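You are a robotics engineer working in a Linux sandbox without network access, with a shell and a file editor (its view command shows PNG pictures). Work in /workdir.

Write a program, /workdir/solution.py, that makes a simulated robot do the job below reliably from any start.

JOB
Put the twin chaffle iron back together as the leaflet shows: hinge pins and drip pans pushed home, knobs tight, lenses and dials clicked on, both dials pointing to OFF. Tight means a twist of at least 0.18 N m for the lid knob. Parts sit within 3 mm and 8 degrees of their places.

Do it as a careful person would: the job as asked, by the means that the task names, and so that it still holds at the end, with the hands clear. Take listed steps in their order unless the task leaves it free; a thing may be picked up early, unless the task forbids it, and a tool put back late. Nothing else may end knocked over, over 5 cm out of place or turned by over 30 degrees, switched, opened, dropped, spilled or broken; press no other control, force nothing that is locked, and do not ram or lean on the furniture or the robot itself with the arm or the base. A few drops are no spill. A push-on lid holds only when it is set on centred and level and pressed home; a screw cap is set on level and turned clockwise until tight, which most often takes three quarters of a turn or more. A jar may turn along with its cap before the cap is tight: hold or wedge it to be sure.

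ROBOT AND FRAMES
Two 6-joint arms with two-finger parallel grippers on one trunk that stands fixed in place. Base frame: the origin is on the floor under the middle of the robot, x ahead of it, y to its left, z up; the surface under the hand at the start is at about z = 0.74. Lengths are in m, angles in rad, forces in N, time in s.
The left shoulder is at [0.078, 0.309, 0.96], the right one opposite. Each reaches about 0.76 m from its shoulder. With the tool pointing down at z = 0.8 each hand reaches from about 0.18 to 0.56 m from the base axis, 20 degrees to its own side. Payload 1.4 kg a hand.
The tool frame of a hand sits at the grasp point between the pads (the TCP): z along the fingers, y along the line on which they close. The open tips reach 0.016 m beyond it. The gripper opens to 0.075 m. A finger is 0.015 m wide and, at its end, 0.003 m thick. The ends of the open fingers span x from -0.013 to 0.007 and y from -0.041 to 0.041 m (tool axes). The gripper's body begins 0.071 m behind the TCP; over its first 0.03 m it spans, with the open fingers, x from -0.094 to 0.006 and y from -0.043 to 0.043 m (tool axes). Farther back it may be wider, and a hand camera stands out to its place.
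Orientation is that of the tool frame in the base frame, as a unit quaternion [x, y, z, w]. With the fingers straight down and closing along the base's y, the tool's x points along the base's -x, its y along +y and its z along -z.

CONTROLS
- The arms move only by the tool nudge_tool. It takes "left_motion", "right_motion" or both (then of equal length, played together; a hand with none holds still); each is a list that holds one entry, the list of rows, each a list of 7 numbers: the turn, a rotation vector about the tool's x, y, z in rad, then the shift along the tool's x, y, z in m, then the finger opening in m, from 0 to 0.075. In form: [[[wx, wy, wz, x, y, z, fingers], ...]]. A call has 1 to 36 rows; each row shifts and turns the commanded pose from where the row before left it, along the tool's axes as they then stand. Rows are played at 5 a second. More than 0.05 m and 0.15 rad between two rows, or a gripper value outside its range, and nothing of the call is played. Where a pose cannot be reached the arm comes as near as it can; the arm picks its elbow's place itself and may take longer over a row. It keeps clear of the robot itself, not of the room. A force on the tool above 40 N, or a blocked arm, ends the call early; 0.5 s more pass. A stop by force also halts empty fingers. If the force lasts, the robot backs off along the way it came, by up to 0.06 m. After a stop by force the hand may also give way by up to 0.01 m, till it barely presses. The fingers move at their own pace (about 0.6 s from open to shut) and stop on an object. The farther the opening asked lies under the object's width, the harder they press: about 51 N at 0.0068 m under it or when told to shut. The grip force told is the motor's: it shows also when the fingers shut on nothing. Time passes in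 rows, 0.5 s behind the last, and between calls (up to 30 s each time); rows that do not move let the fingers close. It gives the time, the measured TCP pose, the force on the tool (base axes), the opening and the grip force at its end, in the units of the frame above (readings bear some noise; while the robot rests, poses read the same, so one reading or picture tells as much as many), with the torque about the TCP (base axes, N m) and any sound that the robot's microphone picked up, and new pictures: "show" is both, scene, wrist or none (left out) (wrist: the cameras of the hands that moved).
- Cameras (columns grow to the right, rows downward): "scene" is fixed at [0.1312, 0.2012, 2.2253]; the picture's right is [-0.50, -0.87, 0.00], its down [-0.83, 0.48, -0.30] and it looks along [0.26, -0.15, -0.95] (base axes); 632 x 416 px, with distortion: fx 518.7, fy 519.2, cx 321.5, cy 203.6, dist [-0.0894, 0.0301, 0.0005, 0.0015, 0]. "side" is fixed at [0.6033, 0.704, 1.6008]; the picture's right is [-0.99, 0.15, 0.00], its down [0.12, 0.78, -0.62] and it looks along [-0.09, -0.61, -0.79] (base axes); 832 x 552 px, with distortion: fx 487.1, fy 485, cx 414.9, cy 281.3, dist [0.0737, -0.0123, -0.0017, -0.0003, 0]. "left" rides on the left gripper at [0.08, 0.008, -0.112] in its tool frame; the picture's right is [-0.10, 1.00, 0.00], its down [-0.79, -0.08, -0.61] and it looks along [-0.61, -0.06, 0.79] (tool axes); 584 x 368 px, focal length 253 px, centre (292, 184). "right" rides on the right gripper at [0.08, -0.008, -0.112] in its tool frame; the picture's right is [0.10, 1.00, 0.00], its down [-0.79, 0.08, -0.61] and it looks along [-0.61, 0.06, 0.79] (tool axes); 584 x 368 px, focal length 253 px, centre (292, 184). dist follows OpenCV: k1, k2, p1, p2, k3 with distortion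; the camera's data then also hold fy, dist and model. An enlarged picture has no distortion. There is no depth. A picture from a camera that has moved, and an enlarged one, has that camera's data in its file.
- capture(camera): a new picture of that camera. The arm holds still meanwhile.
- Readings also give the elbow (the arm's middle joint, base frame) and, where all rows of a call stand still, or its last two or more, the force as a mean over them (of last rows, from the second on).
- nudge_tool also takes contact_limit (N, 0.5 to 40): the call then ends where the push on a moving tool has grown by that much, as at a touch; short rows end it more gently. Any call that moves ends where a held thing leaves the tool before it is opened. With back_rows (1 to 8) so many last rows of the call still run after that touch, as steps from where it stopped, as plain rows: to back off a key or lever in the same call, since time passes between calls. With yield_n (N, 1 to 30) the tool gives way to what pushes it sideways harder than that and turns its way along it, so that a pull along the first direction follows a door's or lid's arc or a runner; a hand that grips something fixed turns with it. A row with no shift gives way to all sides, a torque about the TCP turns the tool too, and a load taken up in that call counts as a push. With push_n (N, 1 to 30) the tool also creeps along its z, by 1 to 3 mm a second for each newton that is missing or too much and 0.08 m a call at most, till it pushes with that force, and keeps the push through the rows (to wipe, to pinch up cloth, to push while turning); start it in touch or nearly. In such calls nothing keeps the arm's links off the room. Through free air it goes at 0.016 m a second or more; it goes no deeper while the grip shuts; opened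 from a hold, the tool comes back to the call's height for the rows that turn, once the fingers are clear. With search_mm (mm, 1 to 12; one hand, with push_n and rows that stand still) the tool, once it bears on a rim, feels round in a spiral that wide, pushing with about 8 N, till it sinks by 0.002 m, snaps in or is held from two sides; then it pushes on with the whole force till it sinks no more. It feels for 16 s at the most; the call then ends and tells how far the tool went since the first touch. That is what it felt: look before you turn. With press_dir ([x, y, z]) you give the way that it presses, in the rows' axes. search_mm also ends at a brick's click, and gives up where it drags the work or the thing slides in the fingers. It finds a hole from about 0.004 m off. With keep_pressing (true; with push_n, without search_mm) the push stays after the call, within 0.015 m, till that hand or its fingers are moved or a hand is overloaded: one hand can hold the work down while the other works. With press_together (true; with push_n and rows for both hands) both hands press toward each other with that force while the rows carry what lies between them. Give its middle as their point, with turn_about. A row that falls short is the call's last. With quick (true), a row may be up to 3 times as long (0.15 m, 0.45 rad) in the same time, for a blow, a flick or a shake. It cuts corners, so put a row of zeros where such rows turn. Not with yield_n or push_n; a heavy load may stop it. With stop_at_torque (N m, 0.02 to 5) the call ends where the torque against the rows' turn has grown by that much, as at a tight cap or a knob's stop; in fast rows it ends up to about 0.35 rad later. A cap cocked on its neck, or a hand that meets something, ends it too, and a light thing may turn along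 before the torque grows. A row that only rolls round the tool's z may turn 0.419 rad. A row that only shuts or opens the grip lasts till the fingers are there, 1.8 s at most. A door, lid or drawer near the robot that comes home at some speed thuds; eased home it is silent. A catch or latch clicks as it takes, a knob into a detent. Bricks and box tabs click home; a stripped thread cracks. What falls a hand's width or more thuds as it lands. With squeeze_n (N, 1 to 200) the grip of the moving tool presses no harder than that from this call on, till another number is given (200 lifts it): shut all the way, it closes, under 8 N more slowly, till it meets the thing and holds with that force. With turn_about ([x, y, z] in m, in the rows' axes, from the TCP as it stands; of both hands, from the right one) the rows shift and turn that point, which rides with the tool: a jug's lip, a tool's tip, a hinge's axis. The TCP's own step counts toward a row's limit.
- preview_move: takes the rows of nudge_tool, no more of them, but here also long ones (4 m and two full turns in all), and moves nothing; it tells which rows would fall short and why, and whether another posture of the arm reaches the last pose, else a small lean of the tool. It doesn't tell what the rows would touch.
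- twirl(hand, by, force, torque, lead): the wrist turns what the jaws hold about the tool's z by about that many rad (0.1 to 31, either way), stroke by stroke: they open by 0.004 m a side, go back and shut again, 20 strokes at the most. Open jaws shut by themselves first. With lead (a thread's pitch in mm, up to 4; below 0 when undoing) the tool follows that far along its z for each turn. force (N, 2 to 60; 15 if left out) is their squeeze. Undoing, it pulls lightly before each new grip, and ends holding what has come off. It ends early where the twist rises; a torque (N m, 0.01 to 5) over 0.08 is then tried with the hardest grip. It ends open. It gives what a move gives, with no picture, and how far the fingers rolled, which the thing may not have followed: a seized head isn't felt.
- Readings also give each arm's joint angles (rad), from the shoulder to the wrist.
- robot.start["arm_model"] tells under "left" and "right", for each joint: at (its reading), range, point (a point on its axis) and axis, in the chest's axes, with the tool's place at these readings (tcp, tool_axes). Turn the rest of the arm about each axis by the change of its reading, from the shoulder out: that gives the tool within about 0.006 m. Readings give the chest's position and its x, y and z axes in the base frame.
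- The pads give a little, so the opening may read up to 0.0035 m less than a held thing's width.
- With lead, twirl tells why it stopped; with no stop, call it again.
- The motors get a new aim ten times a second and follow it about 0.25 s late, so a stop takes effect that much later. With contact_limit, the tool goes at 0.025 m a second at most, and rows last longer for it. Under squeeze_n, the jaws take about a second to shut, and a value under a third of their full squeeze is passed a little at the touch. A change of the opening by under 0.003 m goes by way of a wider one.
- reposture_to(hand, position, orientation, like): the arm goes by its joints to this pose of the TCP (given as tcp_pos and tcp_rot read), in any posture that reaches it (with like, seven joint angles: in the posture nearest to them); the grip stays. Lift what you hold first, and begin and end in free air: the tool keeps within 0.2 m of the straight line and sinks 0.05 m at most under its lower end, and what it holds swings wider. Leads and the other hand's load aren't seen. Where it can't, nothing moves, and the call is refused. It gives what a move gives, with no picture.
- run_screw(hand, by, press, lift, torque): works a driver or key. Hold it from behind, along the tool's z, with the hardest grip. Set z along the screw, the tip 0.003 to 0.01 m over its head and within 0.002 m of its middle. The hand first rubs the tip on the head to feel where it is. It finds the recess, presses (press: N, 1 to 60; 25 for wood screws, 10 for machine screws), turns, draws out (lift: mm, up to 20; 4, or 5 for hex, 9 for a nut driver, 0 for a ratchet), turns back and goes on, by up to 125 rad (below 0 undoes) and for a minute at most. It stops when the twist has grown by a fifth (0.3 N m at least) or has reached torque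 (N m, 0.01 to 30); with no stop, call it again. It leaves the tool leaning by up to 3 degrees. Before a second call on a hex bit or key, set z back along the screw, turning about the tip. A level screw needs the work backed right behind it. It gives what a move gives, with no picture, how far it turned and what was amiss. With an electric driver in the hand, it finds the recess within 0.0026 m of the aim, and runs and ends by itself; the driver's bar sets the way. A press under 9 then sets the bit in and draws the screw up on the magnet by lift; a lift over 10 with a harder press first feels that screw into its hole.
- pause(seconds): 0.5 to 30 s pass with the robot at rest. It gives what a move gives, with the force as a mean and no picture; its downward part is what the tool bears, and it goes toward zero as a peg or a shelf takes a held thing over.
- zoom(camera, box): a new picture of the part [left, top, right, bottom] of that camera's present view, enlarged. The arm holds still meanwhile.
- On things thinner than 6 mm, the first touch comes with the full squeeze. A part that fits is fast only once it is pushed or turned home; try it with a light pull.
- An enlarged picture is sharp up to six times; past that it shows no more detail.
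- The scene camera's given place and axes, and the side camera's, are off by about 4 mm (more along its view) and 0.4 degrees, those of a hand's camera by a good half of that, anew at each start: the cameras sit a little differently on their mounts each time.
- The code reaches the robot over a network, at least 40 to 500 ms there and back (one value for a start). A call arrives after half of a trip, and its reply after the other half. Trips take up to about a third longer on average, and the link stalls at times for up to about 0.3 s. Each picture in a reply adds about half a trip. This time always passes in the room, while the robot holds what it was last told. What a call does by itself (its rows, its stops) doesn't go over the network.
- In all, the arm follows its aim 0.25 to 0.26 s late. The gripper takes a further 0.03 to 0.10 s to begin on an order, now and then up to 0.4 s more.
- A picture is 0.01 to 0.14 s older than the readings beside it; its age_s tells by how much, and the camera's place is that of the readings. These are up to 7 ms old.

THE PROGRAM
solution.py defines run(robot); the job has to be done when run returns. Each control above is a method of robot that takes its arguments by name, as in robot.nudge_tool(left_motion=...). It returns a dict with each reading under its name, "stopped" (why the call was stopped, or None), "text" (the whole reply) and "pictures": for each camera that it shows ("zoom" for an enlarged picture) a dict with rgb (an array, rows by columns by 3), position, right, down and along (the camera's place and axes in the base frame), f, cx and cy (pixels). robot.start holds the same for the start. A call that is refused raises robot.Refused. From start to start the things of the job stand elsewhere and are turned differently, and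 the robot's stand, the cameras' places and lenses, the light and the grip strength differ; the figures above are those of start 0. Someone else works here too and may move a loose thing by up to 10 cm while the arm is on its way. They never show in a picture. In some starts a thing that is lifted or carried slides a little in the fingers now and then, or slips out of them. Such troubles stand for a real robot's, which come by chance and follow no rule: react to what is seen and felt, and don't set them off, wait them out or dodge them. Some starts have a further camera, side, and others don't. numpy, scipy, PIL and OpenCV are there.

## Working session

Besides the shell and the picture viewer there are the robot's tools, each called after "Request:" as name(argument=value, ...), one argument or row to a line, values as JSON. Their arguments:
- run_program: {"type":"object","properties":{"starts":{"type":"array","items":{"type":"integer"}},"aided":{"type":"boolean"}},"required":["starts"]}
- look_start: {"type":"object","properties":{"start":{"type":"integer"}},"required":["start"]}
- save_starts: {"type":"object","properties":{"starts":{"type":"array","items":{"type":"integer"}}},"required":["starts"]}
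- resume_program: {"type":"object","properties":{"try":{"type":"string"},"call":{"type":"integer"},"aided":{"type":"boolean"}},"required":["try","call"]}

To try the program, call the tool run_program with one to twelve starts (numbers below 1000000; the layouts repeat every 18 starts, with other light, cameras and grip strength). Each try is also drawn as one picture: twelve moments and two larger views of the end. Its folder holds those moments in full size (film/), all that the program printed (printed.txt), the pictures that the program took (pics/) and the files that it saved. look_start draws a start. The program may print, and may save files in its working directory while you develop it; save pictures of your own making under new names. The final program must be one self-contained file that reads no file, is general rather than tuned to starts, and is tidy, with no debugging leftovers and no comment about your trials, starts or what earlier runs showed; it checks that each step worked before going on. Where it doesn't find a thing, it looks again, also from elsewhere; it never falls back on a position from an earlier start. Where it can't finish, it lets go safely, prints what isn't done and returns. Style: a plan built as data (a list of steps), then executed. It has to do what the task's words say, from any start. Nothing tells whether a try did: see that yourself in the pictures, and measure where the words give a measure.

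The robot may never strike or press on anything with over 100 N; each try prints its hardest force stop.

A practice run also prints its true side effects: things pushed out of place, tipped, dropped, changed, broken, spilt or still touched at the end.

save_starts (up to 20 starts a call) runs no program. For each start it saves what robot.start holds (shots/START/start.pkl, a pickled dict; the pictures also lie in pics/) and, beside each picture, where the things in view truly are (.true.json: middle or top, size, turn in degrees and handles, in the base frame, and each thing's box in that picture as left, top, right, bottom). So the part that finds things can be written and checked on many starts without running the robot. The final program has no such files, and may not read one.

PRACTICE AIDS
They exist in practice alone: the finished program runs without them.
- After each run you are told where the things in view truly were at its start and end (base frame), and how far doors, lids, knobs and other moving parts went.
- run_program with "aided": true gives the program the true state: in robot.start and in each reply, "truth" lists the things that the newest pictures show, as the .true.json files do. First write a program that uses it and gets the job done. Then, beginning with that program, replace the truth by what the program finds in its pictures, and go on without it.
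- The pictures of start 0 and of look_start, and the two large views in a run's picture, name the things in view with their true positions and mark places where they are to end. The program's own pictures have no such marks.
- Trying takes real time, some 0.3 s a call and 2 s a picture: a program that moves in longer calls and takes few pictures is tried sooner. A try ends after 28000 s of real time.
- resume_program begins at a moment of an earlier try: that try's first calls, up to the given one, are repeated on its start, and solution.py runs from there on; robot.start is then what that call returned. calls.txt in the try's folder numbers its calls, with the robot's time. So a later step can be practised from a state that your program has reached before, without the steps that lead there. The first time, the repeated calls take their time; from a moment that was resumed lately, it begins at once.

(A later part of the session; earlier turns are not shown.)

```bash
cd /workdir; cat src/f_parts.py; cat dev/hooks.py dev/r1.py dev/go.sh dev/ed.py
```

```text
# ---------------------------------------------------------------- the iron, its parts and the hand

WELL, HINGE, POSTS = (74, 14), (90, 72), (28, 120, -82)


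def base_shape():
    shape = Shape(4)
    shape.block((-148, 148), (-106, 106), (0, 34))
    shape.paint("black", np.vstack([mesh([0], (-50, 80), [34]), mesh(np.linspace(-140, 140, 9), (-98, 98), [34]),
                                    mesh((-140, 140), (-60, -30, 60), [34])]))
    shape.paint("white", np.vstack([around(9, 42, 4, side * WELL[0], WELL[1]) for side in (1, -1)]))
    shape.paint("table", np.vstack([mesh(np.linspace(-140, 140, 6), (-118, 118), [17]), mesh((-160, 160), (-90, -30, 30, 90), [17])]))
    for side in (1, -1):
        x, y = side * WELL[0], WELL[1]
        shape.barrel((-144, side * 104.2, 31.8), (144, side * 104.2, 31.8), 2)
        shape.barrel((side * 146.2, -102, 31.8), (side * 146.2, 102, 31.8), 2)
        shape.tube(x, y, 53, 60, 34, 50)
        shape.tube(x, y, 0, 19, 34, 42)
        for radius, z in ((60, 50), (55.4, 50), (53, 47.3), (19, 34), (19, 41), (17.5, 42)):
            shape.circle((x, y, z), radius)
        for hand in (1, -1):
            shape.frame(shape.block((x + 11 * hand, x + 19 * hand), (78, 102), (34, 82)))
            shape.frame(shape.solid([[(x + hand * u, end, z) for u, z in ((9, 34), (9, 47.5), (11.5, 50), (13, 50), (13, 34))]
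                                     for end in (-66, -50)]))
            shape.stroke((x + 30 * hand, -106, 10), (x + 30 * hand, -106, 28))
            for face in (11, 19):
                shape.circle((x + face * hand, *HINGE), 3.4, axis=0)
        shape.stroke((x - 30, -106, 28), (x + 30, -106, 28))
        for post in POSTS[:2]:
            shape.tube(side * post, POSTS[2], 0, 3, 34, 43)
            shape.barrel((side * post, POSTS[2], 34), (side * post, POSTS[2], 41), 3)
    return shape


def ring_shape():
    shape = Shape(2)
    shape.tube(0, 0, 20, 29, 0, 7)
    shape.tube(0, 0, 23, 26, 0, 8.5)
    for radius, z in ((29, 0), (29, 7.1), (20.2, 7.1), (20.2, 0)):
        shape.circle((0, 0, z), radius)
    shape.paint("copper", around(24.5, 9, 16))
    shape.paint("table", np.vstack([around(35, 4, 10), around(10, 4, 6)]))
    return shape


def lower_shape():
    shape = Shape(2.5)
    shape.tube(0, 0, 0, 52, 0, 9)
    shape.tube(0, 0, 48.5, 52, 0, 12)
    for radius, z in ((52, 12), (48.5, 12), (52, 0)):
        shape.circle((0, 0, z), radius)
    shape.frame(shape.block((-8, 8), (-88, -62), (1, 17)))
    shape.frame(shape.block((-6, 6), (-62, -51), (3, 12)))
    shape.paint("black", np.vstack([around(3, 9, 4), around(47, 11, 12), mesh((-4, 4), (-84, -79, -74, -67), [13])]))
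    shape.paint("table", np.vstack([around(59, 6, 10), mesh((-16, 16), (-80, -68), [8])]))
    return shape


def upper_shape():
    shape = Shape(2.5)
    for inner, outer, low, high in ((0, 52, 0, 8), (41, 45, 8, 20), (0, 11, 8, 20), (0, 3, 20, 48)):
        shape.tube(0, 0, inner, outer, low, high)
    for radius, z, weight in ((52, 0, 1), (52, 8, 1), (41, 20, 1), (45, 20, 1), (41, 8, 0.5), (45, 8, 0.5), (11, 20, 1),
                              (11, 8, 1), (3, 20, 1), (2.2, 48, 1)):
        shape.circle((0, 0, z), radius, weight)
    shape.barrel((0, 0, 8), (0, 0, 20), 11)
    shape.barrel((0, 0, 21), (0, 0, 46), 3)
    shape.frame(shape.block((-10, 10), (51, 72), (2, 6)))
    shape.paint("black", np.vstack([around(25, 8, 4), around(47, 8, 12), mesh((-6, 0, 6), (61, 68), [6])]))
    shape.paint("table", np.vstack([around(59, 6, 10), mesh((-16, 16), [66], [4]), mesh((-4, 4), (78, 83), [4])]))
    return shape


def lid_shape(colour):
    shape = Shape(2.5)
    for outer, high in ((59, 14), (56, 18), (52, 21), (17, 30.5)):
        shape.tube(0, 0, 0, outer, 0, high)
    shape.rounded((0, 0, 12.7), 52, 7)
    for radius, z in ((59, 0), (17, 20), (16.2, 30.5), (3.8, 30.5)):
        shape.circle((0, 0, z), radius)
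    for radius in (27.4, 29.6, 35.4, 37.6, 43.4, 45.6):
        shape.circle((0, 0, 20.7), radius, 0.4)
    shape.barrel((0, 0, 20), (0, 0, 29.5), 17)
    shape.frame(shape.block((-10, 10), (57, 86), (0, 18)))
    shape.paint(colour, np.vstack([around(52, 20, 12), around(23, 20, 4)]))
    shape.paint("black", mesh((-6, 0, 6), (70, 76, 82), [15]))
    shape.paint("table", np.vstack([around(67, 8, 10), mesh((-19, 19), [78], [9])]))
    return shape


def pin_shape():
    shape = Shape(1.5)
    hexagon = around(8 / math.cos(30 * DEG), 0, 6)
    shape.frame(shape.solid([np.c_[np.full(6, x), hexagon[:, 1], 8 + hexagon[:, 0]] for x in (-31, -13)]))
    shape.solid([np.c_[np.full(6, x), 0.3 * hexagon[:, 1], 8 + 0.3 * hexagon[:, 0]] for x in (-13, 29)])
    shape.barrel((-12, 0, 8), (24, 0, 8), 3)
    shape.barrel((25, 0, 8), (31, 0, 8), 3, 1)
    shape.stroke((31, -1, 8), (31, 1, 8), 2)
    shape.paint("steel", np.vstack([mesh((-22, -27, -17), (0, -4, 4), [13]), mesh(np.linspace(-7, 24, 9), [0], [9])]))
    shape.paint("table", np.vstack([mesh((-3, 10, 23), (-9, 9), [8]), mesh([-22], (-16, 16), [8]), mesh((-39, 37), (-2, 2), [8])]))
    return shape


def pan_shape():
    shape = Shape(2.5)
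    shape.frame(shape.block((-33, 33), (-22, -18), (0, 20)))
    shape.frame(shape.block((-9, 9), (-42, -22), (1, 17)))
    shape.block((-28, 28), (-18, 42), (0, 2))
    for wall in (((-28, -26.5), (-18, 42)), ((26.5, 28), (-18, 42)), ((-28, 28), (40.5, 42)), ((-28, 28), (-18, -16.5))):
        shape.block(*wall, (0, 15.5))
    for z in (1, 15.5):
        shape.stroke((-24, 42, z), (24, 42, z))
        for x in (-28, 28):
            shape.stroke((x, -14, z), (x, 38, z))
    shape.paint("steel", mesh((0, -21, 21), (12, -6, 35), [8]))
    shape.paint("black", np.vstack([mesh((-4, 4), (-38, -32, -26), [12]), mesh((-29, -17, 17, 29), [-20], [12])]))
    shape.paint("table", np.vstack([mesh((-35, 35), (0, 18, 36), [8]), mesh((-18, 0, 18), [49], [8]), mesh((-20, 20), [-35], [8])]))
    return shape


def can_shape(radius, height, colour):
    shape = Shape(1.2)
    shape.tube(0, 0, 0, radius, 0, height)
    shape.circle((0, 0, 0), radius)
    shape.circle((0, 0, height), radius - 0.3)
    shape.barrel((0, 0, 0), (0, 0, height), radius)
    shape.paint(colour, np.vstack([around(0.2 * radius, height, 2), around(0.7 * radius, height, 10)]))
    shape.paint("table", around(radius + 6, height / 2, 10))
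    return shape


def leaflet_shape(width):
    shape = Shape(10)
    shape.solid([[(x, y, z) for x, z in ((-2, 0), (157, 253), (175, 253), (175, 0))] for y in (-width / 2 - 3, width / 2 + 3)])
    return shape


FINGER = ((16, -7, 6, 3.0), (-11, -29.8, 6, 7.6), (-48, -63, 6.5, 22.7), (-71, -84, 6.5, 24.0))


def hand_shape(opening):
    """The fingers (given as cuts across them: z, least and most x, thickness) and the gripper's body."""
    shape = Shape(1.5)
    shape.block((-94, 10), (-62, 62), (-101, -62))
    for side in (1, -1):
        cuts = np.array([[(x, side * (opening / MM / 2 + y), z) for x, y in ((least, 0), (least, 3), (most, thick), (most, 0))]
                         for z, least, most, thick in FINGER])
        shape.solid(cuts[:2])
        shape.solid(cuts[1:])
        for run in (((5.8, 3.1, 15), (6, 7.6, -11), (6.45, 22.65, -48)), ((6, 0.6, 16), (6, 2.2, 16)),
                    ((5, 0, 16), (-7, -0.1, 16), (-37.4, 1.2, -20), (-66.7, 3.6, -52))):
            run = (np.array(run) + (0, opening / MM / 2, 0)) * (1, side, 1)
            for start, end in zip(run, run[1:]):
                shape.stroke(start, end)
    return shape


def hand_balls(opening):
    """Centres and radii of balls that fill the hand, its camera and the wrist, with more margin farther back."""
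    balls = [(x, y, -86, 19) for x in (-80, -56, -32, -8) for y in (-32, 0, 32)]
    balls += [(-44, 0, z, 40) for z in (-125, -165, -205)] + [(80, 0, -112, 24), (20, 0, -110, 14), (45, 0, -110, 14)]
    z, least, most, thick = np.array(FINGER)[::-1].T
    for at in (14.4, 10.5, 6, 0.5, -6, -14, -24, -37, -54):
        radius = np.interp(at, z, thick) / 2
        xs = np.linspace(np.interp(at, z, least) + radius, np.interp(at, z, most) - radius, 5 if at > -20 else 4)
        balls += [(x, side * (opening / MM / 2 + radius), at, radius + 0.03 * (14.4 - at)) for x in xs for side in (1, -1)]
    return np.array(balls) * MM


@dataclass
class Grips:
    """Tool poses in a part's frame, with the width that each grips (0 for the shut fingertips) and a cost for being less sure."""
    poses: np.ndarray
    widths: np.ndarray
    costs: np.ndarray

    @property
    def openings(self):
        return self.widths + 2 * PLAY * (self.widths > 0)


def grips(*families, rolls=(0,), least_tilt=-35):
    """Each family: the point (mm) that the fingertips reach down to, width (mm), headings, lean, cost."""
    rows = []
    for point, width, headings, lean, cost in families:
        heading, tilt, roll = mesh(headings, np.arange(least_tilt, 66, 5), rolls).T
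        poses = turn(0, lean * DEG) @ hand_turn(heading * DEG, tilt * DEG) @ turn(2, roll * DEG)
        tips = np.outer(np.clip(tilt / 6.5 - 1, -4, 5) * np.cos(roll * DEG), (1, 0, 0)) + (0, 0, 16)
        poses[:, :3, 3] = (point - np.einsum("nij,nj->ni", poses[:, :3, :3], tips)) * MM
        rows.append(Grips(poses, np.full(len(poses), width * MM), cost + ((tilt - 15) / 40) ** 2 + np.abs(roll) / 90))
    return joined(*rows)


def joined(*rows):
    return Grips(*(np.concatenate([getattr(row, name) for row in rows]) for name in ("poses", "widths", "costs")))


def fingertips(points, cost=0, least_tilt=-35):
    return grips(*((point, 0, ANY, 0, cost) for point in points), rolls=(0, 45, -45, 90, -90), least_tilt=least_tilt)


def pinches(points, axis, widths, cost=0):
    """Grips at arm's length on a piece that is thin along an axis; they may be askew, for it gives way as the fingers close."""
    family = grips(*((point, width, ANY, 0, cost) for point in points for width in widths), rolls=range(-90, 91, 15), least_tilt=30)
    facing = np.abs(family.poses[:, axis, 1])
    keep = facing > 0.45
    return Grips(family.poses[keep] @ shift(0, 0, 4 * MM), family.widths[keep], (family.costs + 8 * (1 - facing))[keep])


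@dataclass(eq=False)
class Kind:
    """A sort of part. The repeat is the turn after which it looks the same; 0 if it is round.

    It is carried by its grips and slid along the table by its drags. The weight is in N; the heel
    is the point (mm) at which it is pushed home.
    """
    name: str
    shape: Shape
    repeat: float = 0.0
    grips: Grips = None
    drags: Grips = None
    weight: float = 0.5
    heel: tuple = None


PLAY = 6 * MM
ANY, ALONG, ACROSS, ASKEW = np.arange(0, 360, 10), (90, 270), (0, 180), (0, 15, 30, 150, 165, 180, 195, 210, 330, 345)
BASE = Kind("base", base_shape(), 2 * math.pi, drags=grips(((0, WELL[1], 38), 42, ALONG, 0, 0)))
RING = Kind("heating ring", ring_shape(), 0, grips(((0, 0, 3.0), 58, ANY, 0, 0)), fingertips([(0, 0, 2.5)]))
LOWER = Kind("lower plate", lower_shape(), 2 * math.pi,
             grips(((0, -77, 9.8), 16, ALONG, 0, 0), ((0, -75, 5), 16, ALONG, 0, 0), ((0, -75, 13.8), 26, ACROSS, 0, 4)))
UPPER = Kind("upper plate", upper_shape(), 2 * math.pi, grips(((0, 0, 11), 22, ANY, 0, 0)))
TEAL, YELLOW = (Kind(colour + " lid", lid_shape(colour), 2 * math.pi, grips(((0, 0, 23.5), 34, ANY, 0, 0)))
                for colour in ("teal", "yellow"))
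PIN = Kind("hinge pin", pin_shape(), 2 * math.pi,
           grips(((-23, 0, 3.5), 18, ACROSS, 0, 0.5), ((-22, 0, 12.6), 18, ALONG, 0, 2),
                 *(((-23, side, 6.3), 16, ACROSS, 30 * side, 0) for side in (1, -1))),
           joined(pinches(mesh((2, 18), [0], [6]), 1, (8, 16, 30)), pinches(mesh((2, 18), [0], [9]), 1, (2, 12), 5),
                  fingertips(mesh((0, 16), (-20, 20), [3]), 8, 30), fingertips(mesh((0, 16), (-13, 13), [7]), 12, 30)),
           heel=(-31, 0, 8))
PAN = Kind("drip pan", pan_shape(), 2 * math.pi,
           grips(((0, -33, 5), 18, ALONG, 0, 0), ((0, -29.2, 6), 25.5, ACROSS, 0, 1), ((0, 0, 4), 56, ALONG, 0, 1)),
           joined(pinches(mesh((-27, 27), (2, 26), [11]), 0, (6, 18)), pinches(mesh([0], [41], [11]), 1, (6, 18)),
                  pinches([(0, -34, 9)], 0, (20, 30)), fingertips([(0, 12, 5)], 3, 30),
                  fingertips([(0, 0, 10), (0, 25, 10), (11, 12, 10), (-11, 12, 10)], 8, 30)), heel=(0, -42, 9))
KNOB = Kind("lid knob", can_shape(15, 20, "black"), 0, grips(((0, 0, 6), 30, ANY, 0, 0)))
DIAL = Kind("heat dial", can_shape(15, 17.5, "white"), 2 * math.pi, grips(((0, 0, 5), 30, ANY, 0, 0)))
LENS = Kind("lamp lens", can_shape(8, 13.6, "amber"), 0, grips(((0, 0, 4), 16, ANY, 0, 0)))


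import pickle, time, os, sys, json
np.set_printoptions(precision=1, suppress=True, linewidth=200)
exec(open('/workdir/dev/tools.py').read())
LOG = open('log.txt', 'w')
CTX = {'n': 0, 'calls': 0, 't': 0, 'truth': None}
CFG = json.load(open('/workdir/dev/cfg.json'))
def log(*a):
    print(*a, file=LOG, flush=True)
def mmv(t):
    return np.r_[t[:3] * 1e3, t[3:] / DEG].round(1) if len(t) == 6 else (np.asarray(t) * 1e3).round(1)
class Counted:
    def __init__(self, robot):
        self._r = robot; self.start = robot.start; self.Refused = robot.Refused
    def __getattr__(self, name):
        f = getattr(self._r, name)
        def call(**k):
            CTX['calls'] += 1
            r = f(**k); CTX['t'] = r.get('time', CTX['t'])
            if r.get('truth'): CTX['truth'] = r['truth']
            for l in r['text'].split('\n'):
                if not l.startswith(('left', 'right', 'time', 'chest', 'stops so', 'stopped')) and name in ('nudge_tool', 'pause'): log('   TEXT', l[:200])
            if 'reach' in r['text'] and name != 'preview_move': log('   REACH', [l[:400] for l in r['text'].split('\n') if 'reach' in l])
            return r
        return call
def note(what, *a):
    if a and isinstance(a[0], Thing):
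        thing, views, fit, shows = a; CTX['n'] += 1
        sd = np.sqrt(np.diag(fit.cover))
        (CFG.get('fits', 1) or fit.seen < 0.4 or what == 'seated') and log(f' {what} #{CTX["n"]} {thing.kind.name} seen={fit.seen:.2f} n={fit.count} shows={shows if shows is None else round(float(shows),2)} d', mmv(twist_between(thing.pose, fit.pose)), 'sd', mmv(sd)[:3])
        if CFG.get('pics'):
            os.makedirs('o', exist_ok=True); J = CTX['job']
            h = min(J.hands, key=lambda h: np.linalg.norm(h.pose[:3, 3] - views[0].pose[:3, 3]))
            others = [h.solid] + J.world.solids(thing)
            cv2.imwrite(f'o/{CTX["n"]:03d}.jpg', np.hstack([overlay(v, [(thing.kind.shape, fit.pose)], others=others) for v in views])[..., ::-1], [1, 92])
    elif what == 'move':
        st, m = a
        log(f'MOVE t={CTX["t"]:.0f} {st}', m and (m.hand.name, round(m.cost, 1), m.thing.pose[:2, 3].round(3).tolist(), 'grip', int(m.grip), 'tilt', round(math.degrees(math.acos(-m.thing.kind.grips.poses[m.grip][2, 2]))), m.stopover is not None and m.stopover[:2, 3].round(2).tolist()))
    elif what == 'truth':
        truth(*a)
    elif what == 'text':
        if CFG.get('text'): log(a[0])
    else:
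        log(' ', what, *[mmv(x) if isinstance(x, np.ndarray) else x for x in a])
def truth(camera='scene', only=''):
    if not CTX['robot'].start.get('truth'): return
    CTX['robot'].capture(camera=camera); out = []
    b = [t for t in CTX['truth'] if 'base' in t['name']]
    if not b: return log('  TRUTH no base')
    B = CTX['job'].world.base.pose.copy(); B[:2, 3] = b[0]['centre'][:2]
    for t in CTX['truth']:
        c = apply(inverse(B), t['centre']) * 1e3
        if abs(c[0]) < 160 and abs(c[1]) < 140 and 'base' not in t['name'] and re.search(only, t['name']):
            out.append('%s(%.0f,%.0f,%.0f|%s)' % (t['name'].replace('waffle ', '').replace('iron ', ''), *c, '%.0f,%.0f' % (wrap(t['yaw'] * DEG - yaw_of(B)) / DEG, t['tilt'])))
    log('  TRUTH', b[0]['centre'][:2], *out)
import re
_look = Hand.look
def look(self):
    before = self.pose; v = _look(self)
    if CFG.get('v', 0) or not v.located: log(f'    look {self.name} located={v.located} innov', mmv(twist_between(before, self.pose)))
    return v
Hand.look = look
_follow = Arm.follow
def follow(self, poses, wrench=None, *a, **k):
    try:
        return _follow(self, poses, wrench, *a, **k)
    finally:
        r = self.reply
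        if CFG.get('v', 0) or r['stopped']: log(f'    {"press" if wrench is not None else "follow"} {self.name[0]} t={r["time"]:.0f} n={len(poses)} err', mmv(twist_between(poses[-1], self.pose)), 'lag', ((self.aim - self.joints) * 1e3).round(0), 'F', np.array(r[self.name + '_wrist_force']).round(0), 'w=%.1f' % (self.width * 1e3), r['stopped'] or '')
Arm.follow = follow
def _named():
    d = {k: v for k, v in globals().items() if isinstance(v, Kind) or (isinstance(v, type) and v.__module__ == Kind.__module__)}
    d.update({f'step{i}': s for i, s in enumerate(PLAN)}); d['robot'] = CTX['robot']
    return d
def save_state(job, name):
    ids = {id(v): k for k, v in _named().items()}
    class P(pickle.Pickler):
        def persistent_id(self, o): return ids.get(id(o))
    m = job.world.map; job.world.map = None
    if not os.path.exists('map.pkl'):
        with open('map.pkl', 'wb') as f: P(f).dump(m)
    for h in job.hands: h.reply = {k: v for k, v in h.reply.items() if k != 'pictures'}
    with open(f'{name}.pkl', 'wb') as f: P(f).dump((job, CTX['calls']))
    job.world.map = m
    log(f'STATE {name} call={CTX["calls"]} t={CTX["t"]:.0f} cpu={time.process_time():.0f}')
def load_state(path):
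    d = _named()
    class U(pickle.Unpickler):
        def persistent_load(self, k): return d[k]
    job, CTX['calls'] = U(open(path, 'rb')).load()
    job.world.map = U(open(os.path.join(os.path.dirname(path), 'map.pkl'), 'rb')).load()
    return job
def run(robot):
    CTX['robot'] = robot = Counted(robot)
    if CFG.get('resume'):
        job = CTX['job'] = load_state('/workdir/runs/%s/s%d.pkl' % tuple(CFG['resume'])); first = CFG['resume'][1]
    else:
        job = CTX['job'] = Job(robot); job.prepare(); first = 0
    for i in CFG.get('steps') or range(first, CFG.get('last', 18)):
        save_state(job, f's{i}')
        job.execute(PLAN[i])
    save_state(job, f's{i+1}')
    for h in job.hands: h.park()
#!/bin/bash
# go.sh 'json' [devfile]
cd /workdir; echo "$1" > dev/cfg.json; dev/m.sh hooks.py ${2:-r1.py}; python3 -c "import ast;ast.parse(open('solution.py').read())"
def sub(f, a, b, n=1):
    f = '/workdir/src/' + f
    s = open(f).read(); assert s.count(a) >= 1, (f, a); open(f, 'w').write(s.replace(a, b) if n == 0 else s.replace(a, b, n))
def between(f, a, b, new):
    f = '/workdir/src/' + f
    s = open(f).read(); i = s.index(a); j = s.index(b, i) if b else len(s); open(f, 'w').write(s[:i] + new + s[j:])
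```

```bash
cd /workdir; cat src/e_arm.py; cat dev/p1.py
```

```text
# ---------------------------------------------------------------- one arm

STIFFNESS = np.array([80.0, 80.0, 80.0, 10.0, 10.0, 10.0])
WIDE = 0.075


def quaternion_turn(quaternion):
    x, y, z, w = quaternion
    return rotation(unit([x, y, z]) * 2 * math.atan2(math.sqrt(x * x + y * y + z * z), w))


def turn_quaternion(matrix):
    vector = rotation_vector(matrix)
    angle = np.linalg.norm(vector)
    return [*(unit(vector) * math.sin(angle / 2)), math.cos(angle / 2)]


def weight_torques(side, joints):
    """Rough torques (N m) that the arm's own weight puts on its joints."""
    pose, points, axes = chain(side, joints)
    masses = np.array([0.0, 1.3, 1.0, 0.45, 0.4, 0.65])
    middles = np.vstack([(points[:4] + points[1:5]) / 2, points[4] + np.outer((0.02, 0.08), pose[:3, 2])])
    beyond = np.cumsum(masses[::-1])[::-1]
    moment = np.cumsum((middles * masses[:, None])[::-1], 0)[::-1] - points * beyond[:, None]
    return 9.81 * (moment[:, 0] * axes[:, 1] - moment[:, 1] * axes[:, 0])


class Calibration:
    """Where the tool truly is for given joint readings: a Kalman filter over the arm's hidden errors.

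    The state holds, for each joint, an offset, a sag under weight, a scale error, play and a passing
    error, and then the errors of the arm's foot and of the tool's seat.
    """
    MIDDLE = np.array([0.0, 0.4, 1.6, 0.7, 1.57, 0.0])
    JOINTS, PASSING, FOOT, SEAT = slice(0, 30), slice(24, 30), slice(30, 36), slice(36, 42)
    DRIFT = np.array([1.0, 1.0, 1.0, 1.8, 1.8, 1.8]) * 1e-3

    def __init__(self, side):
        self.side, self.state, self.way = side, np.zeros(42), np.zeros(6)
        self.state[6:24] = np.array([0, 0.7, 0, 5, 5, 0, 0, -1, 0, 0, -5, 0, -2.3, -0.5, -0.2, -0.3, -0.7, -0.4]) * 1e-3
        self.cover = np.diag(np.r_[[0.03] * 6, 0, 1e-3, 2e-3, 5e-3, 4e-3, 2e-3, [4e-3] * 6, [6e-4] * 6,
                                   self.DRIFT, [6e-3] * 3, 6e-3, 0.015, 6e-3, [2e-3] * 3, [5e-3] * 3] ** 2)

    def terms(self, joints):
        return np.hstack([np.diag(t) for t in (np.ones(6), weight_torques(self.side, joints),
                                                joints - self.MIDDLE, self.way, np.ones(6))])

    def errors(self, joints):
        return self.terms(joints) @ self.state[self.JOINTS]

    def ends(self):
        foot = shift(shoulder(self.side))
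        return twisted(foot, self.state[self.FOOT]) @ inverse(foot), twisted(np.eye(4), self.state[self.SEAT])

    def tool(self, joints):
        """The true tool pose and how it changes with the state."""
        foot, seat = self.ends()
        pose, points, axes = chain(self.side, joints + self.errors(joints))
        slope = np.hstack([jacobian(points, axes, pose[:3, 3]) @ self.terms(joints),
                           carry_twist(pose[:3, 3] - shoulder(self.side)), np.kron(np.eye(2), pose[:3, :3])])
        return foot @ pose @ seat, slope

    def true_joints(self, poses):
        foot, seat = self.ends()
        return solve_joints(self.side, inverse(foot) @ poses @ inverse(seat))

    def room(self, poses):
        """The room to spare, for the joints and from the robot's body, at each of these true tool poses."""
        true = self.true_joints(poses)
        read = true - self.errors(self.MIDDLE)
        room = np.minimum(joint_room(true), joint_room(read))
        near = (room > 0) & (poses[..., 0, 3] < 0.42)
        gaps = np.minimum(body_gap(poses[near]) + 3 * MM, body_gap(chain(self.side, read[near])[0]) - 3 * MM)
        room[near] = np.minimum(room[near], 10 * gaps)
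        return room

    def joints(self, pose):
        """The joint readings at which the tool is truly at this pose."""
        true = self.true_joints(pose)
        return true - self.errors(true - self.errors(true))

    def take_up_play(self, change):
        self.way = np.clip(self.way + change / 3e-3, -1, 1)

    def moved(self, distance):
        """The passing errors are forgotten as the joints move on."""
        keep = np.ones(42)
        keep[self.PASSING] = 0.9 * math.exp(-distance / 0.4)
        self.state *= keep
        self.cover *= np.outer(keep, keep)
        self.cover[self.PASSING, self.PASSING] += np.diag(self.DRIFT ** 2 * (1 - keep[self.PASSING] ** 2))

    def update(self, joints, seen, info):
        """Takes in a tool pose that was seen with this information matrix."""
        before = self.state.copy()
        for _ in range(3):
            pose, slope = self.tool(joints)
            gain = self.cover @ slope.T @ np.linalg.solve(info @ slope @ self.cover @ slope.T + np.eye(6), info)
            self.state = before + gain @ (twist_between(pose, seen) + slope @ (self.state - before))
        self.cover -= gain @ slope @ self.cover
        self.cover = 0.5 * (self.cover + self.cover.T) + np.diag(np.r_[[2e-4] * 6, np.zeros(36)] ** 2)


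class Lag:
    """How far the joints stay behind their commands: a Kalman filter over their sags, their frictions and the load's weight."""
    SCATTER = np.diag([0.9e-3, 3e-3, 1.3e-3, 1.8e-3, 0.8e-3, 1e-3]) ** 2
    WOBBLE = spread(0.55, 0.11)
    DRIFT = np.diag(np.r_[0.5, 1.5, 1.5, 1.5, 0.5, 0.5, [0.2] * 6, 0] * 1e-3) ** 2

    def __init__(self):
        self.state = np.array([0, -2, -1.5, 0, 0, 0, 3.7, 13.5, 7.5, 6, 4.3, 5.5, 0]) * 1e-3
        self.cover = np.diag(np.array([1, 3, 3, 3, 1, 1, 1, 2, 2, 2, 1, 1, 0]) * 1e-3) ** 2

    def weigh(self, newtons, doubt):
        self.cover[-1] = self.cover[:, -1] = 0
        self.state[-1], self.cover[-1, -1] = newtons, doubt ** 2

    def learn(self, terms, lags, going, slope):
        """Takes in the lags of the joints that were going; the slope is that of the tool's pose by the joints."""
        noise = np.linalg.inv(slope.T @ np.linalg.solve(self.WOBBLE, slope) + np.eye(6) / 0.04 ** 2) + self.SCATTER
        terms, miss = terms[going], (lags - terms @ self.state)[going]
        trust = np.linalg.inv(terms @ self.cover @ terms.T + noise[going][:, going])
        gain = self.cover @ terms.T @ trust / max(1.0, miss @ trust @ miss / 15)
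        self.state += gain @ miss
        self.cover -= gain @ terms @ self.cover


class Arm:
    """Moves one arm in true poses, allowing for its hidden errors, soft joints and friction."""
    STILL = np.array([0.6, 1.0, 1.2, 2.0, 2.0, 3.0]) * 1e-3

    def __init__(self, robot, name):
        self.robot, self.name, self.side = robot, name, 1 if name == "left" else -1
        self.calibration, self.lag = Calibration(self.side), Lag()
        self.opening, self.joints, self.burden, self.heard = WIDE, None, np.zeros(3), ""
        self.read(robot.start)
        self.aim, self.in_step = self.joints.copy(), False

    def read(self, reply):
        pose = shift(np.array(reply[self.name + "_tcp_pos"], float))
        pose[:3, :3] = quaternion_turn(reply[self.name + "_tcp_rot"])
        joints = np.array(reply[self.name + "_joint angles"], float)[[0, 1, 3, 4, 5, 6]]
        rough, points, axes = chain(self.side, joints)
        slope, trust = jacobian(points, axes, rough[:3, 3]), np.array([100, 100, 100, 2, 2, 2.0])
        joints += np.linalg.solve(slope.T * trust @ slope + np.eye(6), slope.T * trust @ twist_between(rough, pose))
        if self.joints is not None:
            self.calibration.moved(np.linalg.norm(joints - self.joints))
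        self.joints, self.reply, self.width = joints, reply, float(reply[self.name + "_width"])

    @property
    def pose(self):
        return self.calibration.tool(self.joints)[0]

    def fall_in_step(self, joints):
        """Goes to these joint angles by an absolute move, after which the commanded pose is known."""
        pose = chain(self.side, joints)[0]
        self.read(self.robot.reposture_to(hand=self.name, position=pose[:3, 3].tolist(),
                                          orientation=[float(v) for v in turn_quaternion(pose[:3, :3])],
                                          like=np.insert(joints, 2, 0.0).tolist()))
        self.aim, self.in_step = joints.copy(), True

    def play(self, aims, opening=None, **options):
        """Plays commanded joint angles, a row each; a stop of any kind is a setback."""
        self.opening = self.opening if opening is None else float(np.clip(opening, 0, WIDE))
        rows, last, before = [], self.aim, chain(self.side, self.aim)[0]
        for aim in np.clip(aims, JOINT_LOW + 0.003, JOINT_HIGH - 0.003):
            step = np.abs(aim - last)
            size = twist_between(before, chain(self.side, aim)[0])
            count = math.ceil(max(np.linalg.norm(size[:3]) / 0.044, np.linalg.norm(size[3:]) / 0.135, step.max() / 0.25, 1))
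            for share in np.arange(1, count + 1) / count:
                pose = chain(self.side, last + share * (aim - last))[0]
                change = inverse(before) @ pose
                rows.append([*rotation_vector(change[:3, :3]).tolist(), *change[:3, 3].tolist(), self.opening])
                before = pose
            last = aim
        for first in range(0, len(rows), 36):
            more = options if first + 36 >= len(rows) else {}
            self.read(self.robot.nudge_tool(**{self.name + "_motion": [rows[first:first + 36]]}, **more))
            self.heard += "".join(row for row in self.reply["text"].splitlines() if row.startswith("heard"))
            if self.reply["stopped"] or "out of reach" in self.reply["text"]:
                self.aim, self.in_step = self.joints.copy(), "now the measured one" in str(self.reply["stopped"])
                raise Setback(f"the {self.name} arm was stopped: {self.reply['stopped'] or 'out of reach'}")
        self.aim = last

    def yielding(self, joints, wrench, at):
        """How far the commanded joints must lead to put this force and torque on a point (in tool axes)."""
        pose, points, axes = chain(self.side, joints)
        return jacobian(points, axes, apply(pose, at)).T @ wrench / STIFFNESS

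    def lag_terms(self, joints, ways):
        return np.c_[np.eye(6), np.diag(ways), self.yielding(joints, np.r_[UP, 0, 0, 0], self.burden)]

    def follow(self, poses, wrench=None, at=(0, 0, 0), **options):
        """Passes true tool poses, a row each, leading each joint by its lag in the way that it goes.

        A wrench, built up over the first rows, presses on a point given in tool axes. With none the arm is
        in free air, and its lag is learnt.
        """
        if not self.in_step:
            self.fall_in_step(self.joints + self.lag.state[:6])
        aims, start, reached, ways = [], self.joints, self.joints, np.zeros(6)
        for i, pose in enumerate(poses):
            change = self.calibration.joints(pose) - reached
            going = np.abs(change) > self.STILL
            self.calibration.take_up_play(going * change)
            ways = np.where(going, np.sign(change), ways)
            reached = np.where(going, self.calibration.joints(pose), reached)
            push = 0 if wrench is None else self.yielding(reached, wrench, at) * min((i + 1) / min(len(poses), 6), 1)
            aims.append(reached + self.lag_terms(reached, ways) @ self.lag.state + push)
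        self.play(aims + aims[-1:], **options)
        self.lag.cover += Lag.DRIFT * min(0.02 + np.linalg.norm(self.joints - start), 1)
        if wrench is None and ways.any():
            pose, points, axes = chain(self.side, self.joints)
            self.lag.learn(self.lag_terms(self.joints, ways), self.aim - self.joints, ways != 0, jacobian(points, axes, pose[:3, 3]))
from sh0 import *
from common import truth
class FakeRobot: pass
def note(*a):
    if a[0]=='trouble': print('   ',a[1])
import sh0; sh0.note=note
def setup(s):
    R=FakeRobot(); R.start=pickle.load(open(f'/workdir/shots/{s}/start.pkl','rb'))
    W=World(None); T=truth(s)
    W.things=[Thing(KINDS[t['name']],level(tpose(t))) for t in T]; W.base=W.things[0]
    f=f'/tmp/w{s+18}.pkl'
    if os.path.exists(f):
        L,top,lp=pickle.load(open(f,'rb')); K={k.name:k for k in KINDS.values()}
        off=W.base.pose@inverse(L[0][1])
        W.things=[Thing(K[n],off@p) for n,p in L]; W.base=W.things[0]; W.top=top+off[:2,3]; W.fixed=[(leaflet_shape(420),off@lp)]
    else:
        P=np.array([t.pose[:2,3] for t in W.things]); x0=P[:,0].min()-0.035; W.top=np.array([(x0,-0.6),(x0+0.7,-0.6),(x0+0.7,0.6),(x0,0.6)]); W.fixed=[(leaflet_shape(420),flat_pose(x0+0.5,W.base.pose[1,3],TABLE,0))]
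    return W,[Hand(R,n,W) for n in ('left','right')]
def describe(g):
    return '%d'%round(math.degrees(math.acos(-g[2,2])))
if __name__=='__main__':
  for s in map(int,sys.argv[1:]):
    W,H=setup(s); P=Planner(W,H); out=[]; t0=time.time()
    for k,st in enumerate(PLAN):
        if k==2:
            for _ in range(6):
                m=P.best_slide(PLAN[2:])
                if m is None: break
                zone=swept(BASE.shape,W.base.pose,m.stopover); way=W.within(zone)
                out.append(f"SLIDE{((m.stopover-W.base.pose)[:2,3]*1e3).round().astype(int).tolist()}/{m.cost:.0f}{[t.kind.name.split()[-1] for t in way]}")
                for t in way:
                    a=P.best_aside(t,[zone])
                    if a is None: out.append('NOASIDE')
                    else: t.pose=a.stopover; out.append('%.0f'%a.cost)
                if not way: W.move_base(m.stopover)
            out.append('t=%.0f'%(time.time()-t0))
        o=st.kind.name.split()[-1 if st.kind not in (LOWER,UPPER) else 0][:4]+':'
        th=W.loose(st.kind)
        if not th: continue
        for hop in range(4):
            m=P.best_move(st,th)
            if m is None: o+='NONE'+str([(t.pose[:2,3].round(2).tolist(),round(yaw_of(t.pose)/DEG)) for t in th]); m=Move(0,H[0],th[0],0); break
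            o+=f"{'D' if m.dragged else ''}{m.hand.name[0]}{describe((st.kind.drags if m.dragged else st.kind.grips).poses[m.grip])}/{m.cost:.0f}"
            if m.stopover is None: break
            o+='>'; m.thing.pose=m.stopover
        m.thing.pose=W.base.pose@st.seat; m.thing.step=st
        try:
            if st.finish=='shove':
                way=W.base.pose[:3,:3]@st.way; m.thing.pose=shift(-0.012*way)@m.thing.pose
                P.best_push(m.thing,apply(m.thing.pose,np.array(st.kind.heel)*MM),way,0.012,0.005); m.thing.pose=W.base.pose@st.seat
            if st.finish=='screw': o+='s%d'%len(P.best_stroke(m.thing)[1])
        except Setback as e: o+='FAIL'
        out.append(o)
    print(s,' '.join(out),'t=%.0f'%(time.time()-t0),flush=True)
```

```bash
cd /workdir; cat src/a_geom.py | grep -n "^def \|^class \|^[A-Z]" ; cat src/c_fit.py; cat src/g_find.py
```

```text
3:The scene camera maps the table top and finds the parts. The speckles of that map and the
5:Every part is measured in the fingers, set in place by feel, and looked at afterwards.
17:MM = 1e-3
18:DEG = math.pi / 180
19:TABLE = 0.74
20:UP = np.array([0.0, 0.0, 1.0])
23:class Setback(Exception):
29:def unit(v):
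34:def wrap(angle):
38:def rotation(vector):
42:def rotation_vector(matrix):
50:def turn(axis, angle):
62:def shift(x, y=None, z=None):
68:def flat_pose(x, y, z, yaw):
75:def inverse(pose):
82:def apply(pose, points):
89:def yaw_of(pose):
93:def tilt_of(pose):
97:def twisted(pose, twist):
105:def twist_between(start, end):
109:def lever(arms):
121:def carry_twist(offset):
128:def spread(shift_mm, turn_deg, axes=None):
135:def carried(cover, origin, point):
141:def line(start, end, steps):
148:JOINT_LOW = np.array([-2.583, -1.535, 0.035, -1.535, 0.035, -2.059])
149:JOINT_HIGH = np.array([3.019, 2.059, 3.054, 1.535, 3.106, 2.059])
150:UPPER_ARM, FOREARM, ELBOW_BEND = 0.264, math.hypot(0.245, 0.06), math.atan2(0.06, 0.245)
151:WRIST_LINK, TOOL_OFFSET = 0.074, np.array([0.044, 0.0, 0.1663])
152:LINK_OFFSETS = [shift(0.02, 0, 0), shift(0, 0, UPPER_ARM), shift(-0.06, 0, 0.245), shift(0, 0, WRIST_LINK),
154:JOINT_AXES = (2, 1, 1, 1, 0, 2)
155:POINTING_DOWN = np.diag([-1.0, 1.0, -1.0, 1.0])
158:def shoulder(side):
163:def chain(side, joints):
174:def jacobian(points, axes, at):
178:def solve_joints(side, poses):
196:def joint_room(joints):
202:def body_gap(tools):
213:def hand_turn(heading, tilt):

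# ---------------------------------------------------------------- pictures and edge fitting

class View:
    """A picture without distortion and the pose of its camera (axes: right, down, along)."""

    def __init__(self, picture, pose=None):
        self.rgb = np.ascontiguousarray(picture["rgb"], np.uint8)
        self.focal = float(picture["f"])
        self.centre = np.array([picture["cx"], picture["cy"]], float) - 0.5
        self.size = np.array(self.rgb.shape[1::-1])
        self.pose = given_pose(picture) if pose is None else pose

    def project(self, points):
        local = apply(inverse(self.pose), points)
        depth = np.maximum(local[..., 2], 1e-3)
        return local[..., :2] / depth[..., None] * self.focal + self.centre, depth

    def motion(self, points):
        """Pixels per metre for small moves of the points."""
        pixels, depth = self.project(points)
        axes = self.pose[:3, :3].T
        slope = (pixels - self.centre) / self.focal
        return (axes[:2] - slope[..., None] * axes[2]) * (self.focal / depth)[..., None, None]

    def rays(self, pixels):
        slope = (np.asarray(pixels, float) - self.centre) / self.focal
        return np.concatenate([slope, np.ones(slope.shape[:-1] + (1,))], -1) @ self.pose[:3, :3].T

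    def on_plane(self, pixels, height):
        rays = self.rays(pixels)
        return self.pose[:3, 3] + rays * (height - self.pose[2, 3]) / np.minimum(rays[..., 2:], -1e-6)

    def inside(self, pixels, border=0):
        return np.all((pixels >= border) & (pixels <= self.size - 1 - border), -1)

    def covered(self, solids, margin=0):
        """A mask of the pixels that these shapes, each with its pose, cover."""
        mask = np.zeros(self.size[::-1], np.uint8)
        for shape, pose in solids:
            for corners in shape.corners:
                pixels, depth = self.project(apply(pose, corners))
                if depth.max() > 0.01:
                    hull = cv2.convexHull(np.clip(pixels, -2e4, 2e4).astype(np.int32))
                    cv2.fillConvexPoly(mask, hull, 255)
        return cv2.dilate(mask, np.ones((2 * margin + 1,) * 2, np.uint8))


def given_pose(picture):
    axes = np.column_stack([picture[k] for k in ("right", "down", "along")]).astype(float)
    left, _, right = np.linalg.svd(axes)
    pose = shift(np.asarray(picture["position"], float))
    pose[:3, :3] = left @ right
    return pose


def tone(rgb):
    """Channels in which a step between two dark surfaces counts about as much as between bright ones."""
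    root = np.sqrt(rgb.astype(np.float32) + 4)
    return cv2.transform(root, np.array([[0.33, 0.34, 0.33], [0.5, 0, -0.5], [-0.35, 0.7, -0.35]], np.float32))


@dataclass
class Fit:
    """A fitted pose, its covariance, the share of the expected edges that was seen, and their number."""
    pose: np.ndarray
    cover: np.ndarray
    seen: float
    count: int


class EdgeSet:
    """The edges of a shape that one view should show at a pose."""
    HALF_STEP = 0.35

    def __init__(self, view, shape, pose, others):
        eye = view.pose[:3, 3]
        points, tangents, self.weight = shape.edges(apply(inverse(pose), eye))
        self.local = points
        points, tangents = apply(pose, points), tangents @ pose[:3, :3].T
        pixels, depth = view.project(points)
        keep = view.inside(pixels, 3) & (depth > 0.02)
        for solid, place in [(shape, pose), *others]:
            back = inverse(place)
            keep[keep] = ~solid.hides(apply(back, points[keep]), apply(back, eye))
        motion = view.motion(points)
        along = np.einsum("nij,nj->ni", motion, tangents)
        length = np.linalg.norm(along, axis=1) * depth / view.focal
        keep &= length > 0.2
        along = unit(along[keep])
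        self.view, self.local, self.pixels, self.depth = view, self.local[keep], pixels[keep], depth[keep]
        self.weight = self.weight[keep] * np.minimum(length[keep], 1)
        self.along, self.normal = along, along[:, ::-1] * (1, -1)
        self.slope = motion[keep] @ lever(points[keep] - pose[:3, 3])

    def scorer(self, blur, reach):
        """A function that rates twists by how well the edges then lie on steps in the picture."""
        low = np.maximum(self.pixels.min(0) - reach - 4 * blur, 0).astype(int)
        high = np.minimum(self.pixels.max(0) + reach + 4 * blur + 1, self.view.size).astype(int)
        scale = min(1.0, 1.2 / blur)
        crop = tone(self.view.rgb[low[1]:high[1], low[0]:high[0]])
        size = np.maximum(np.round((high - low) * scale).astype(int), 2)
        crop = cv2.GaussianBlur(cv2.resize(crop, tuple(size), interpolation=cv2.INTER_AREA), (0, 0), 0.9)
        du, dv = cv2.Sobel(crop, -1, 1, 0, scale=0.3), cv2.Sobel(crop, -1, 0, 1, scale=0.3)
        tensor = np.dstack([(du * du).sum(2), 2 * (du * dv).sum(2), (dv * dv).sum(2)])
        pick = slice(None, None, max(1, len(self.pixels) // 160))
        scale = size / (high - low)
        start = ((self.pixels[pick] - low + 0.5) * scale - 0.5).astype(np.float32)
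        slope = (self.slope[pick] * scale[:, None]).astype(np.float32)
        nx, ny = self.normal[pick].T
        form = np.stack([nx * nx - ny * ny, 2 * nx * ny, ny * ny - nx * nx], -1).astype(np.float32)
        weight = self.weight[pick] * len(self.pixels) / len(start)

        def rate(twists):
            at = start + (twists.astype(np.float32) @ slope.reshape(-1, 6).T).reshape(len(twists), -1, 2)
            power = np.einsum("snk,nk->sn", cv2.remap(tensor, at, None, cv2.INTER_LINEAR), form)
            step = np.sqrt(np.maximum(power, 0))
            return (step / (step + 2 * self.HALF_STEP)) @ weight
        return rate

    def steps(self, reach):
        """Offsets (pixels along the normals) and strengths of the steps near each edge point."""
        stride = max(0.75, self.view.focal / self.depth.mean() * 0.1 * MM)
        offsets = np.arange(-math.ceil(reach / stride) - 3, math.ceil(reach / stride) + 4) * stride
        line_up = self.pixels[:, None] + offsets[:, None] * self.normal[:, None]
        profile = 0
        for aside in (-2, -1, 0, 1, 2):
            at = (line_up + aside * stride * self.along[:, None]).astype(np.float32)
            sample = cv2.remap(self.view.rgb, at, None, cv2.INTER_LINEAR, borderMode=cv2.BORDER_REPLICATE)
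            profile = profile + 0.2 * sample.astype(np.float32)
        toned = tone(profile)
        step = np.linalg.norm(toned[:, 3:-1] + toned[:, 4:] - toned[:, 1:-3] - toned[:, :-4], axis=2) / 2
        sharp = np.linalg.norm(2 * (profile[:, 3:-1] - profile[:, 1:-3]) + profile[:, 4:] - profile[:, :-4], axis=2)
        before, here, after = sharp[:, :-2], sharp[:, 1:-1], sharp[:, 2:]
        peak = (here > before) & (here >= after)
        fine = 0.5 * (before - after) / np.minimum(before - 2 * here + after, -1e-6)
        step = step[:, 1:-1]
        return offsets[3:-3] + np.where(peak, fine, 0) * stride, peak * step ** 2 / (step ** 2 + self.HALF_STEP ** 2)


def search_pose(sets, cover):
    """The twist within the prior that lays the edges best on the pictures, found by sampling."""
    random = np.random.default_rng(0)
    values, vectors = np.linalg.eigh(cover)
    root = vectors * np.sqrt(np.maximum(values, 0))
    total = sum(s.weight.sum() for s in sets)
    reaches = [np.sqrt((np.einsum("nij,jk->nik", s.slope, root) ** 2).sum((1, 2))).mean() for s in sets]
    best, width = np.zeros((1, 6)), 1.2
    for share in (0.25, 0.12, 0.06):
        raters = [s.scorer(max(1.0, r * share), 3 * r) for s, r in zip(sets, reaches)]
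        for _ in range(2):
            draws = np.vstack([best, best[random.integers(len(best), size=300)] + width * random.normal(size=(300, 6))])
            score = sum(rate(draws @ root.T) for rate in raters) / total - 0.002 * (draws ** 2).sum(1)
            best, width = draws[np.argsort(-score)[:12]], width * 0.55
    return root @ best[0]


def fit_pose(views, shape, prior, cover, others=()):
    """Fits a shape's pose to its edges in the views, from a prior pose with this twist covariance.

    The shape's size is a little unsure, so a part of what looks like a move along the view is not believed.
    """
    sizing = np.r_[prior[:3, 3] - views[0].pose[:3, 3], 0, 0, 0] * 0.2 * MM / shape.radius
    pose, believed, cover = prior, cover, cover + np.outer(sizing, sizing)
    known = np.linalg.inv(cover)

    def edge_sets():
        sets = [EdgeSet(view, shape, pose, others) for view in views]
        return [s for s in sets if len(s.pixels) >= 4]

    sets = edge_sets()
    if sets:
        pose = twisted(pose, search_pose(sets, cover))
        sets = edge_sets()
    info, seen, count = known, 0.0, 0
    for gates in ((0.9, 0.7, 0.5), (0.45, 0.3, 0.25, 0.25)):
        if not sets:
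            break
        offset, twist, found = twist_between(prior, pose), np.zeros(6), []
        for s in sets:
            per_mm = np.maximum(s.view.focal / s.depth * MM, 2.4)[:, None]
            found.append((np.einsum("ni,nij->nj", s.normal, s.slope), per_mm, *s.steps(2.5 * gates[0] * per_mm.mean())))
        for gate in gates:
            info, pull, hit = known.copy(), -known @ offset, 0.0
            for s, (slope, per_mm, offsets, strength) in zip(sets, found):
                trust = strength * np.exp(-0.5 * ((offsets - (slope @ twist)[:, None]) / (gate * per_mm)) ** 2)
                rows, choice = np.arange(len(trust)), trust.argmax(1)
                weight = s.weight * trust[rows, choice]
                hit += weight.sum()
                weight = weight / (0.3 * per_mm[:, 0]) ** 2
                info += slope.T @ (slope * weight[:, None])
                pull += slope.T @ (weight * offsets[rows, choice])
            twist = np.linalg.solve(info, pull)
        pose = twisted(pose, twist)
        seen, count = hit / sum(s.weight.sum() for s in sets), sum(len(s.pixels) for s in sets)
        if gates[-1] > 0.25:
            sets = edge_sets()
    return Fit(twisted(prior, believed @ known @ twist_between(prior, pose)), np.linalg.inv(info), seen, count)



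# ---------------------------------------------------------------- finding things by colour and outline

class Colours:
    """For each pixel of a view, the odds that it shows each paint, judged against the table's colour."""
    PAINTS = {"table": ((0, 0, -0.25), (0.045, 0.055, 0.4)), "black": ((-0.11, -0.19, -1.2), (0.1, 0.11, 0.38)),
              "steel": ((-0.115, -0.175, -0.25), (0.05, 0.06, 0.35)), "white": ((-0.1, -0.115, 0.27), (0.05, 0.06, 0.22)),
              "copper": ((0.43, 0.5, -0.7), (0.17, 0.17, 0.45)), "amber": ((0.6, 1.1, -0.6), (0.2, 0.35, 0.45)),
              "teal": ((-0.95, -0.15, -0.5), (0.3, 0.12, 0.4)), "yellow": ((0.1, 1.0, -0.3), (0.11, 0.35, 0.4))}
    LOOKS_LIKE = {"black": ("steel", 0.75), "white": ("steel", 0.75), "steel": ("white", 0.9), "amber": ("copper", 0.7),
                  "copper": ("amber", 0.7)}

    def __init__(self, view, reference):
        self.view = view
        small = self.features(cv2.resize(view.rgb, tuple(view.size // 2), interpolation=cv2.INTER_AREA)) - reference
        odds = {name: np.exp(-0.5 * (((small - np.float32(mean)) / np.float32(sd)) ** 2).sum(2)) * float(0.01 / np.prod(sd)) ** 0.3
                for name, (mean, sd) in self.PAINTS.items()}
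        total = sum(odds.values()) + 0.002
        odds.update({name: odds[name] + share * odds[other] for name, (other, share) in self.LOOKS_LIKE.items()})
        self.odds = {name: (value / total).astype(np.float32) for name, value in odds.items()}

    @staticmethod
    def features(rgb):
        mix = np.array([[1, -1, 0], [0, 1, -1], [1 / 3, 1 / 3, 1 / 3]], np.float32)
        return cv2.transform(np.log(rgb.astype(np.float32) + 4), mix)

    def rule_out(self, mask):
        """Nothing more is to be found in these pixels, and a thing may lie next to them."""
        mask = cv2.resize(mask, tuple(self.view.size // 2), interpolation=cv2.INTER_NEAREST) > 0
        for name, odds in self.odds.items():
            odds[mask] = 0.7 if name == "table" else 0.0

    def at(self, colour, points):
        pixels = (self.view.project(points)[0] / 2 - 0.25).astype(np.float32)
        return cv2.remap(self.odds[colour], pixels, None, cv2.INTER_LINEAR)

    def rate(self, shape, poses):
        """How well a shape's spots and its surroundings agree with the picture, at each of the poses."""
        odds = {colour: self.at(colour, apply(poses, points)) for colour, points in shape.spots.items()}
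        return (0.3 + 0.7 * odds.pop("table").mean(1)) * np.hstack(list(odds.values())).mean(1)

    def best_place(self, kind, height):
        """The upright pose at this height where the kind's spots agree best, and how well."""
        random = np.random.default_rng(0)
        colour, spots = next(iter(kind.shape.spots.items()))
        seeds = np.argwhere(cv2.blur(self.odds[colour], (3, 3)) > 0.5)[:, ::-1]
        if not len(seeds):
            return np.eye(4), 0.0
        seeds = self.view.on_plane(seeds[random.integers(len(seeds), size=9000)] * 2 + 0.5, height + spots[0, 2])
        yaws = random.uniform(-math.pi, math.pi, len(seeds))
        draws = np.c_[seeds[:, :2] - apply(turn(2, yaws), spots[:1])[:, 0, :2], yaws]
        scatter = np.r_[[max(3 * MM, 0.08 * kind.shape.radius)] * 2, 10 * DEG]
        for keep in (240, 120, 60, 30, 15, 8, 1):
            scores = self.rate(kind.shape, flat_pose(draws[:, 0], draws[:, 1], height, draws[:, 2]))
            best, scatter = draws[np.argsort(-scores)[:keep]], 0.8 * scatter
            draws = np.vstack([best, np.resize(best, (1500, 3)) + scatter * random.normal(size=(1500, 3))])
        return flat_pose(best[0, 0], best[0, 1], height, best[0, 2]), scores.max()

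    def largest(self, colour):
        """The outline, on the table, of the largest patch of this paint."""
        mask = cv2.morphologyEx((cv2.blur(self.odds[colour], (3, 3)) > 0.5).astype(np.uint8), cv2.MORPH_OPEN, np.ones((3, 3)))
        outlines = cv2.findContours(mask, cv2.RETR_EXTERNAL, cv2.CHAIN_APPROX_SIMPLE)[0]
        if not outlines:
            return np.zeros((0, 2))
        return self.view.on_plane(cv2.convexHull(max(outlines, key=cv2.contourArea))[:, 0] * 2 + 0.5, TABLE)[:, :2]


def pointing(views, pose):
    """A dial's pose turned so that its y axis runs along the red pointer; None if that does not show."""
    angles = np.arange(0, 360, 2) * DEG
    strokes = apply(pose @ turn(2, angles), mesh([0], np.linspace(5, 12, 8), [17.7]) * MM)
    redness = 0
    for view in views:
        pixels = view.project(strokes)[0]
        if view.inside(pixels).all():
            red = Colours.features(cv2.remap(view.rgb, pixels.astype(np.float32), None, cv2.INTER_LINEAR))[..., 0].mean(1)
            redness = redness + red - np.median(red)
    if np.max(redness) < 0.07:
        return None
    weight = np.maximum(redness - 0.5 * redness.max(), 0) * (np.abs(wrap(angles - angles[redness.argmax()])) < 30 * DEG)
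    return pose @ turn(2, np.angle(weight @ np.exp(1j * angles)))
```

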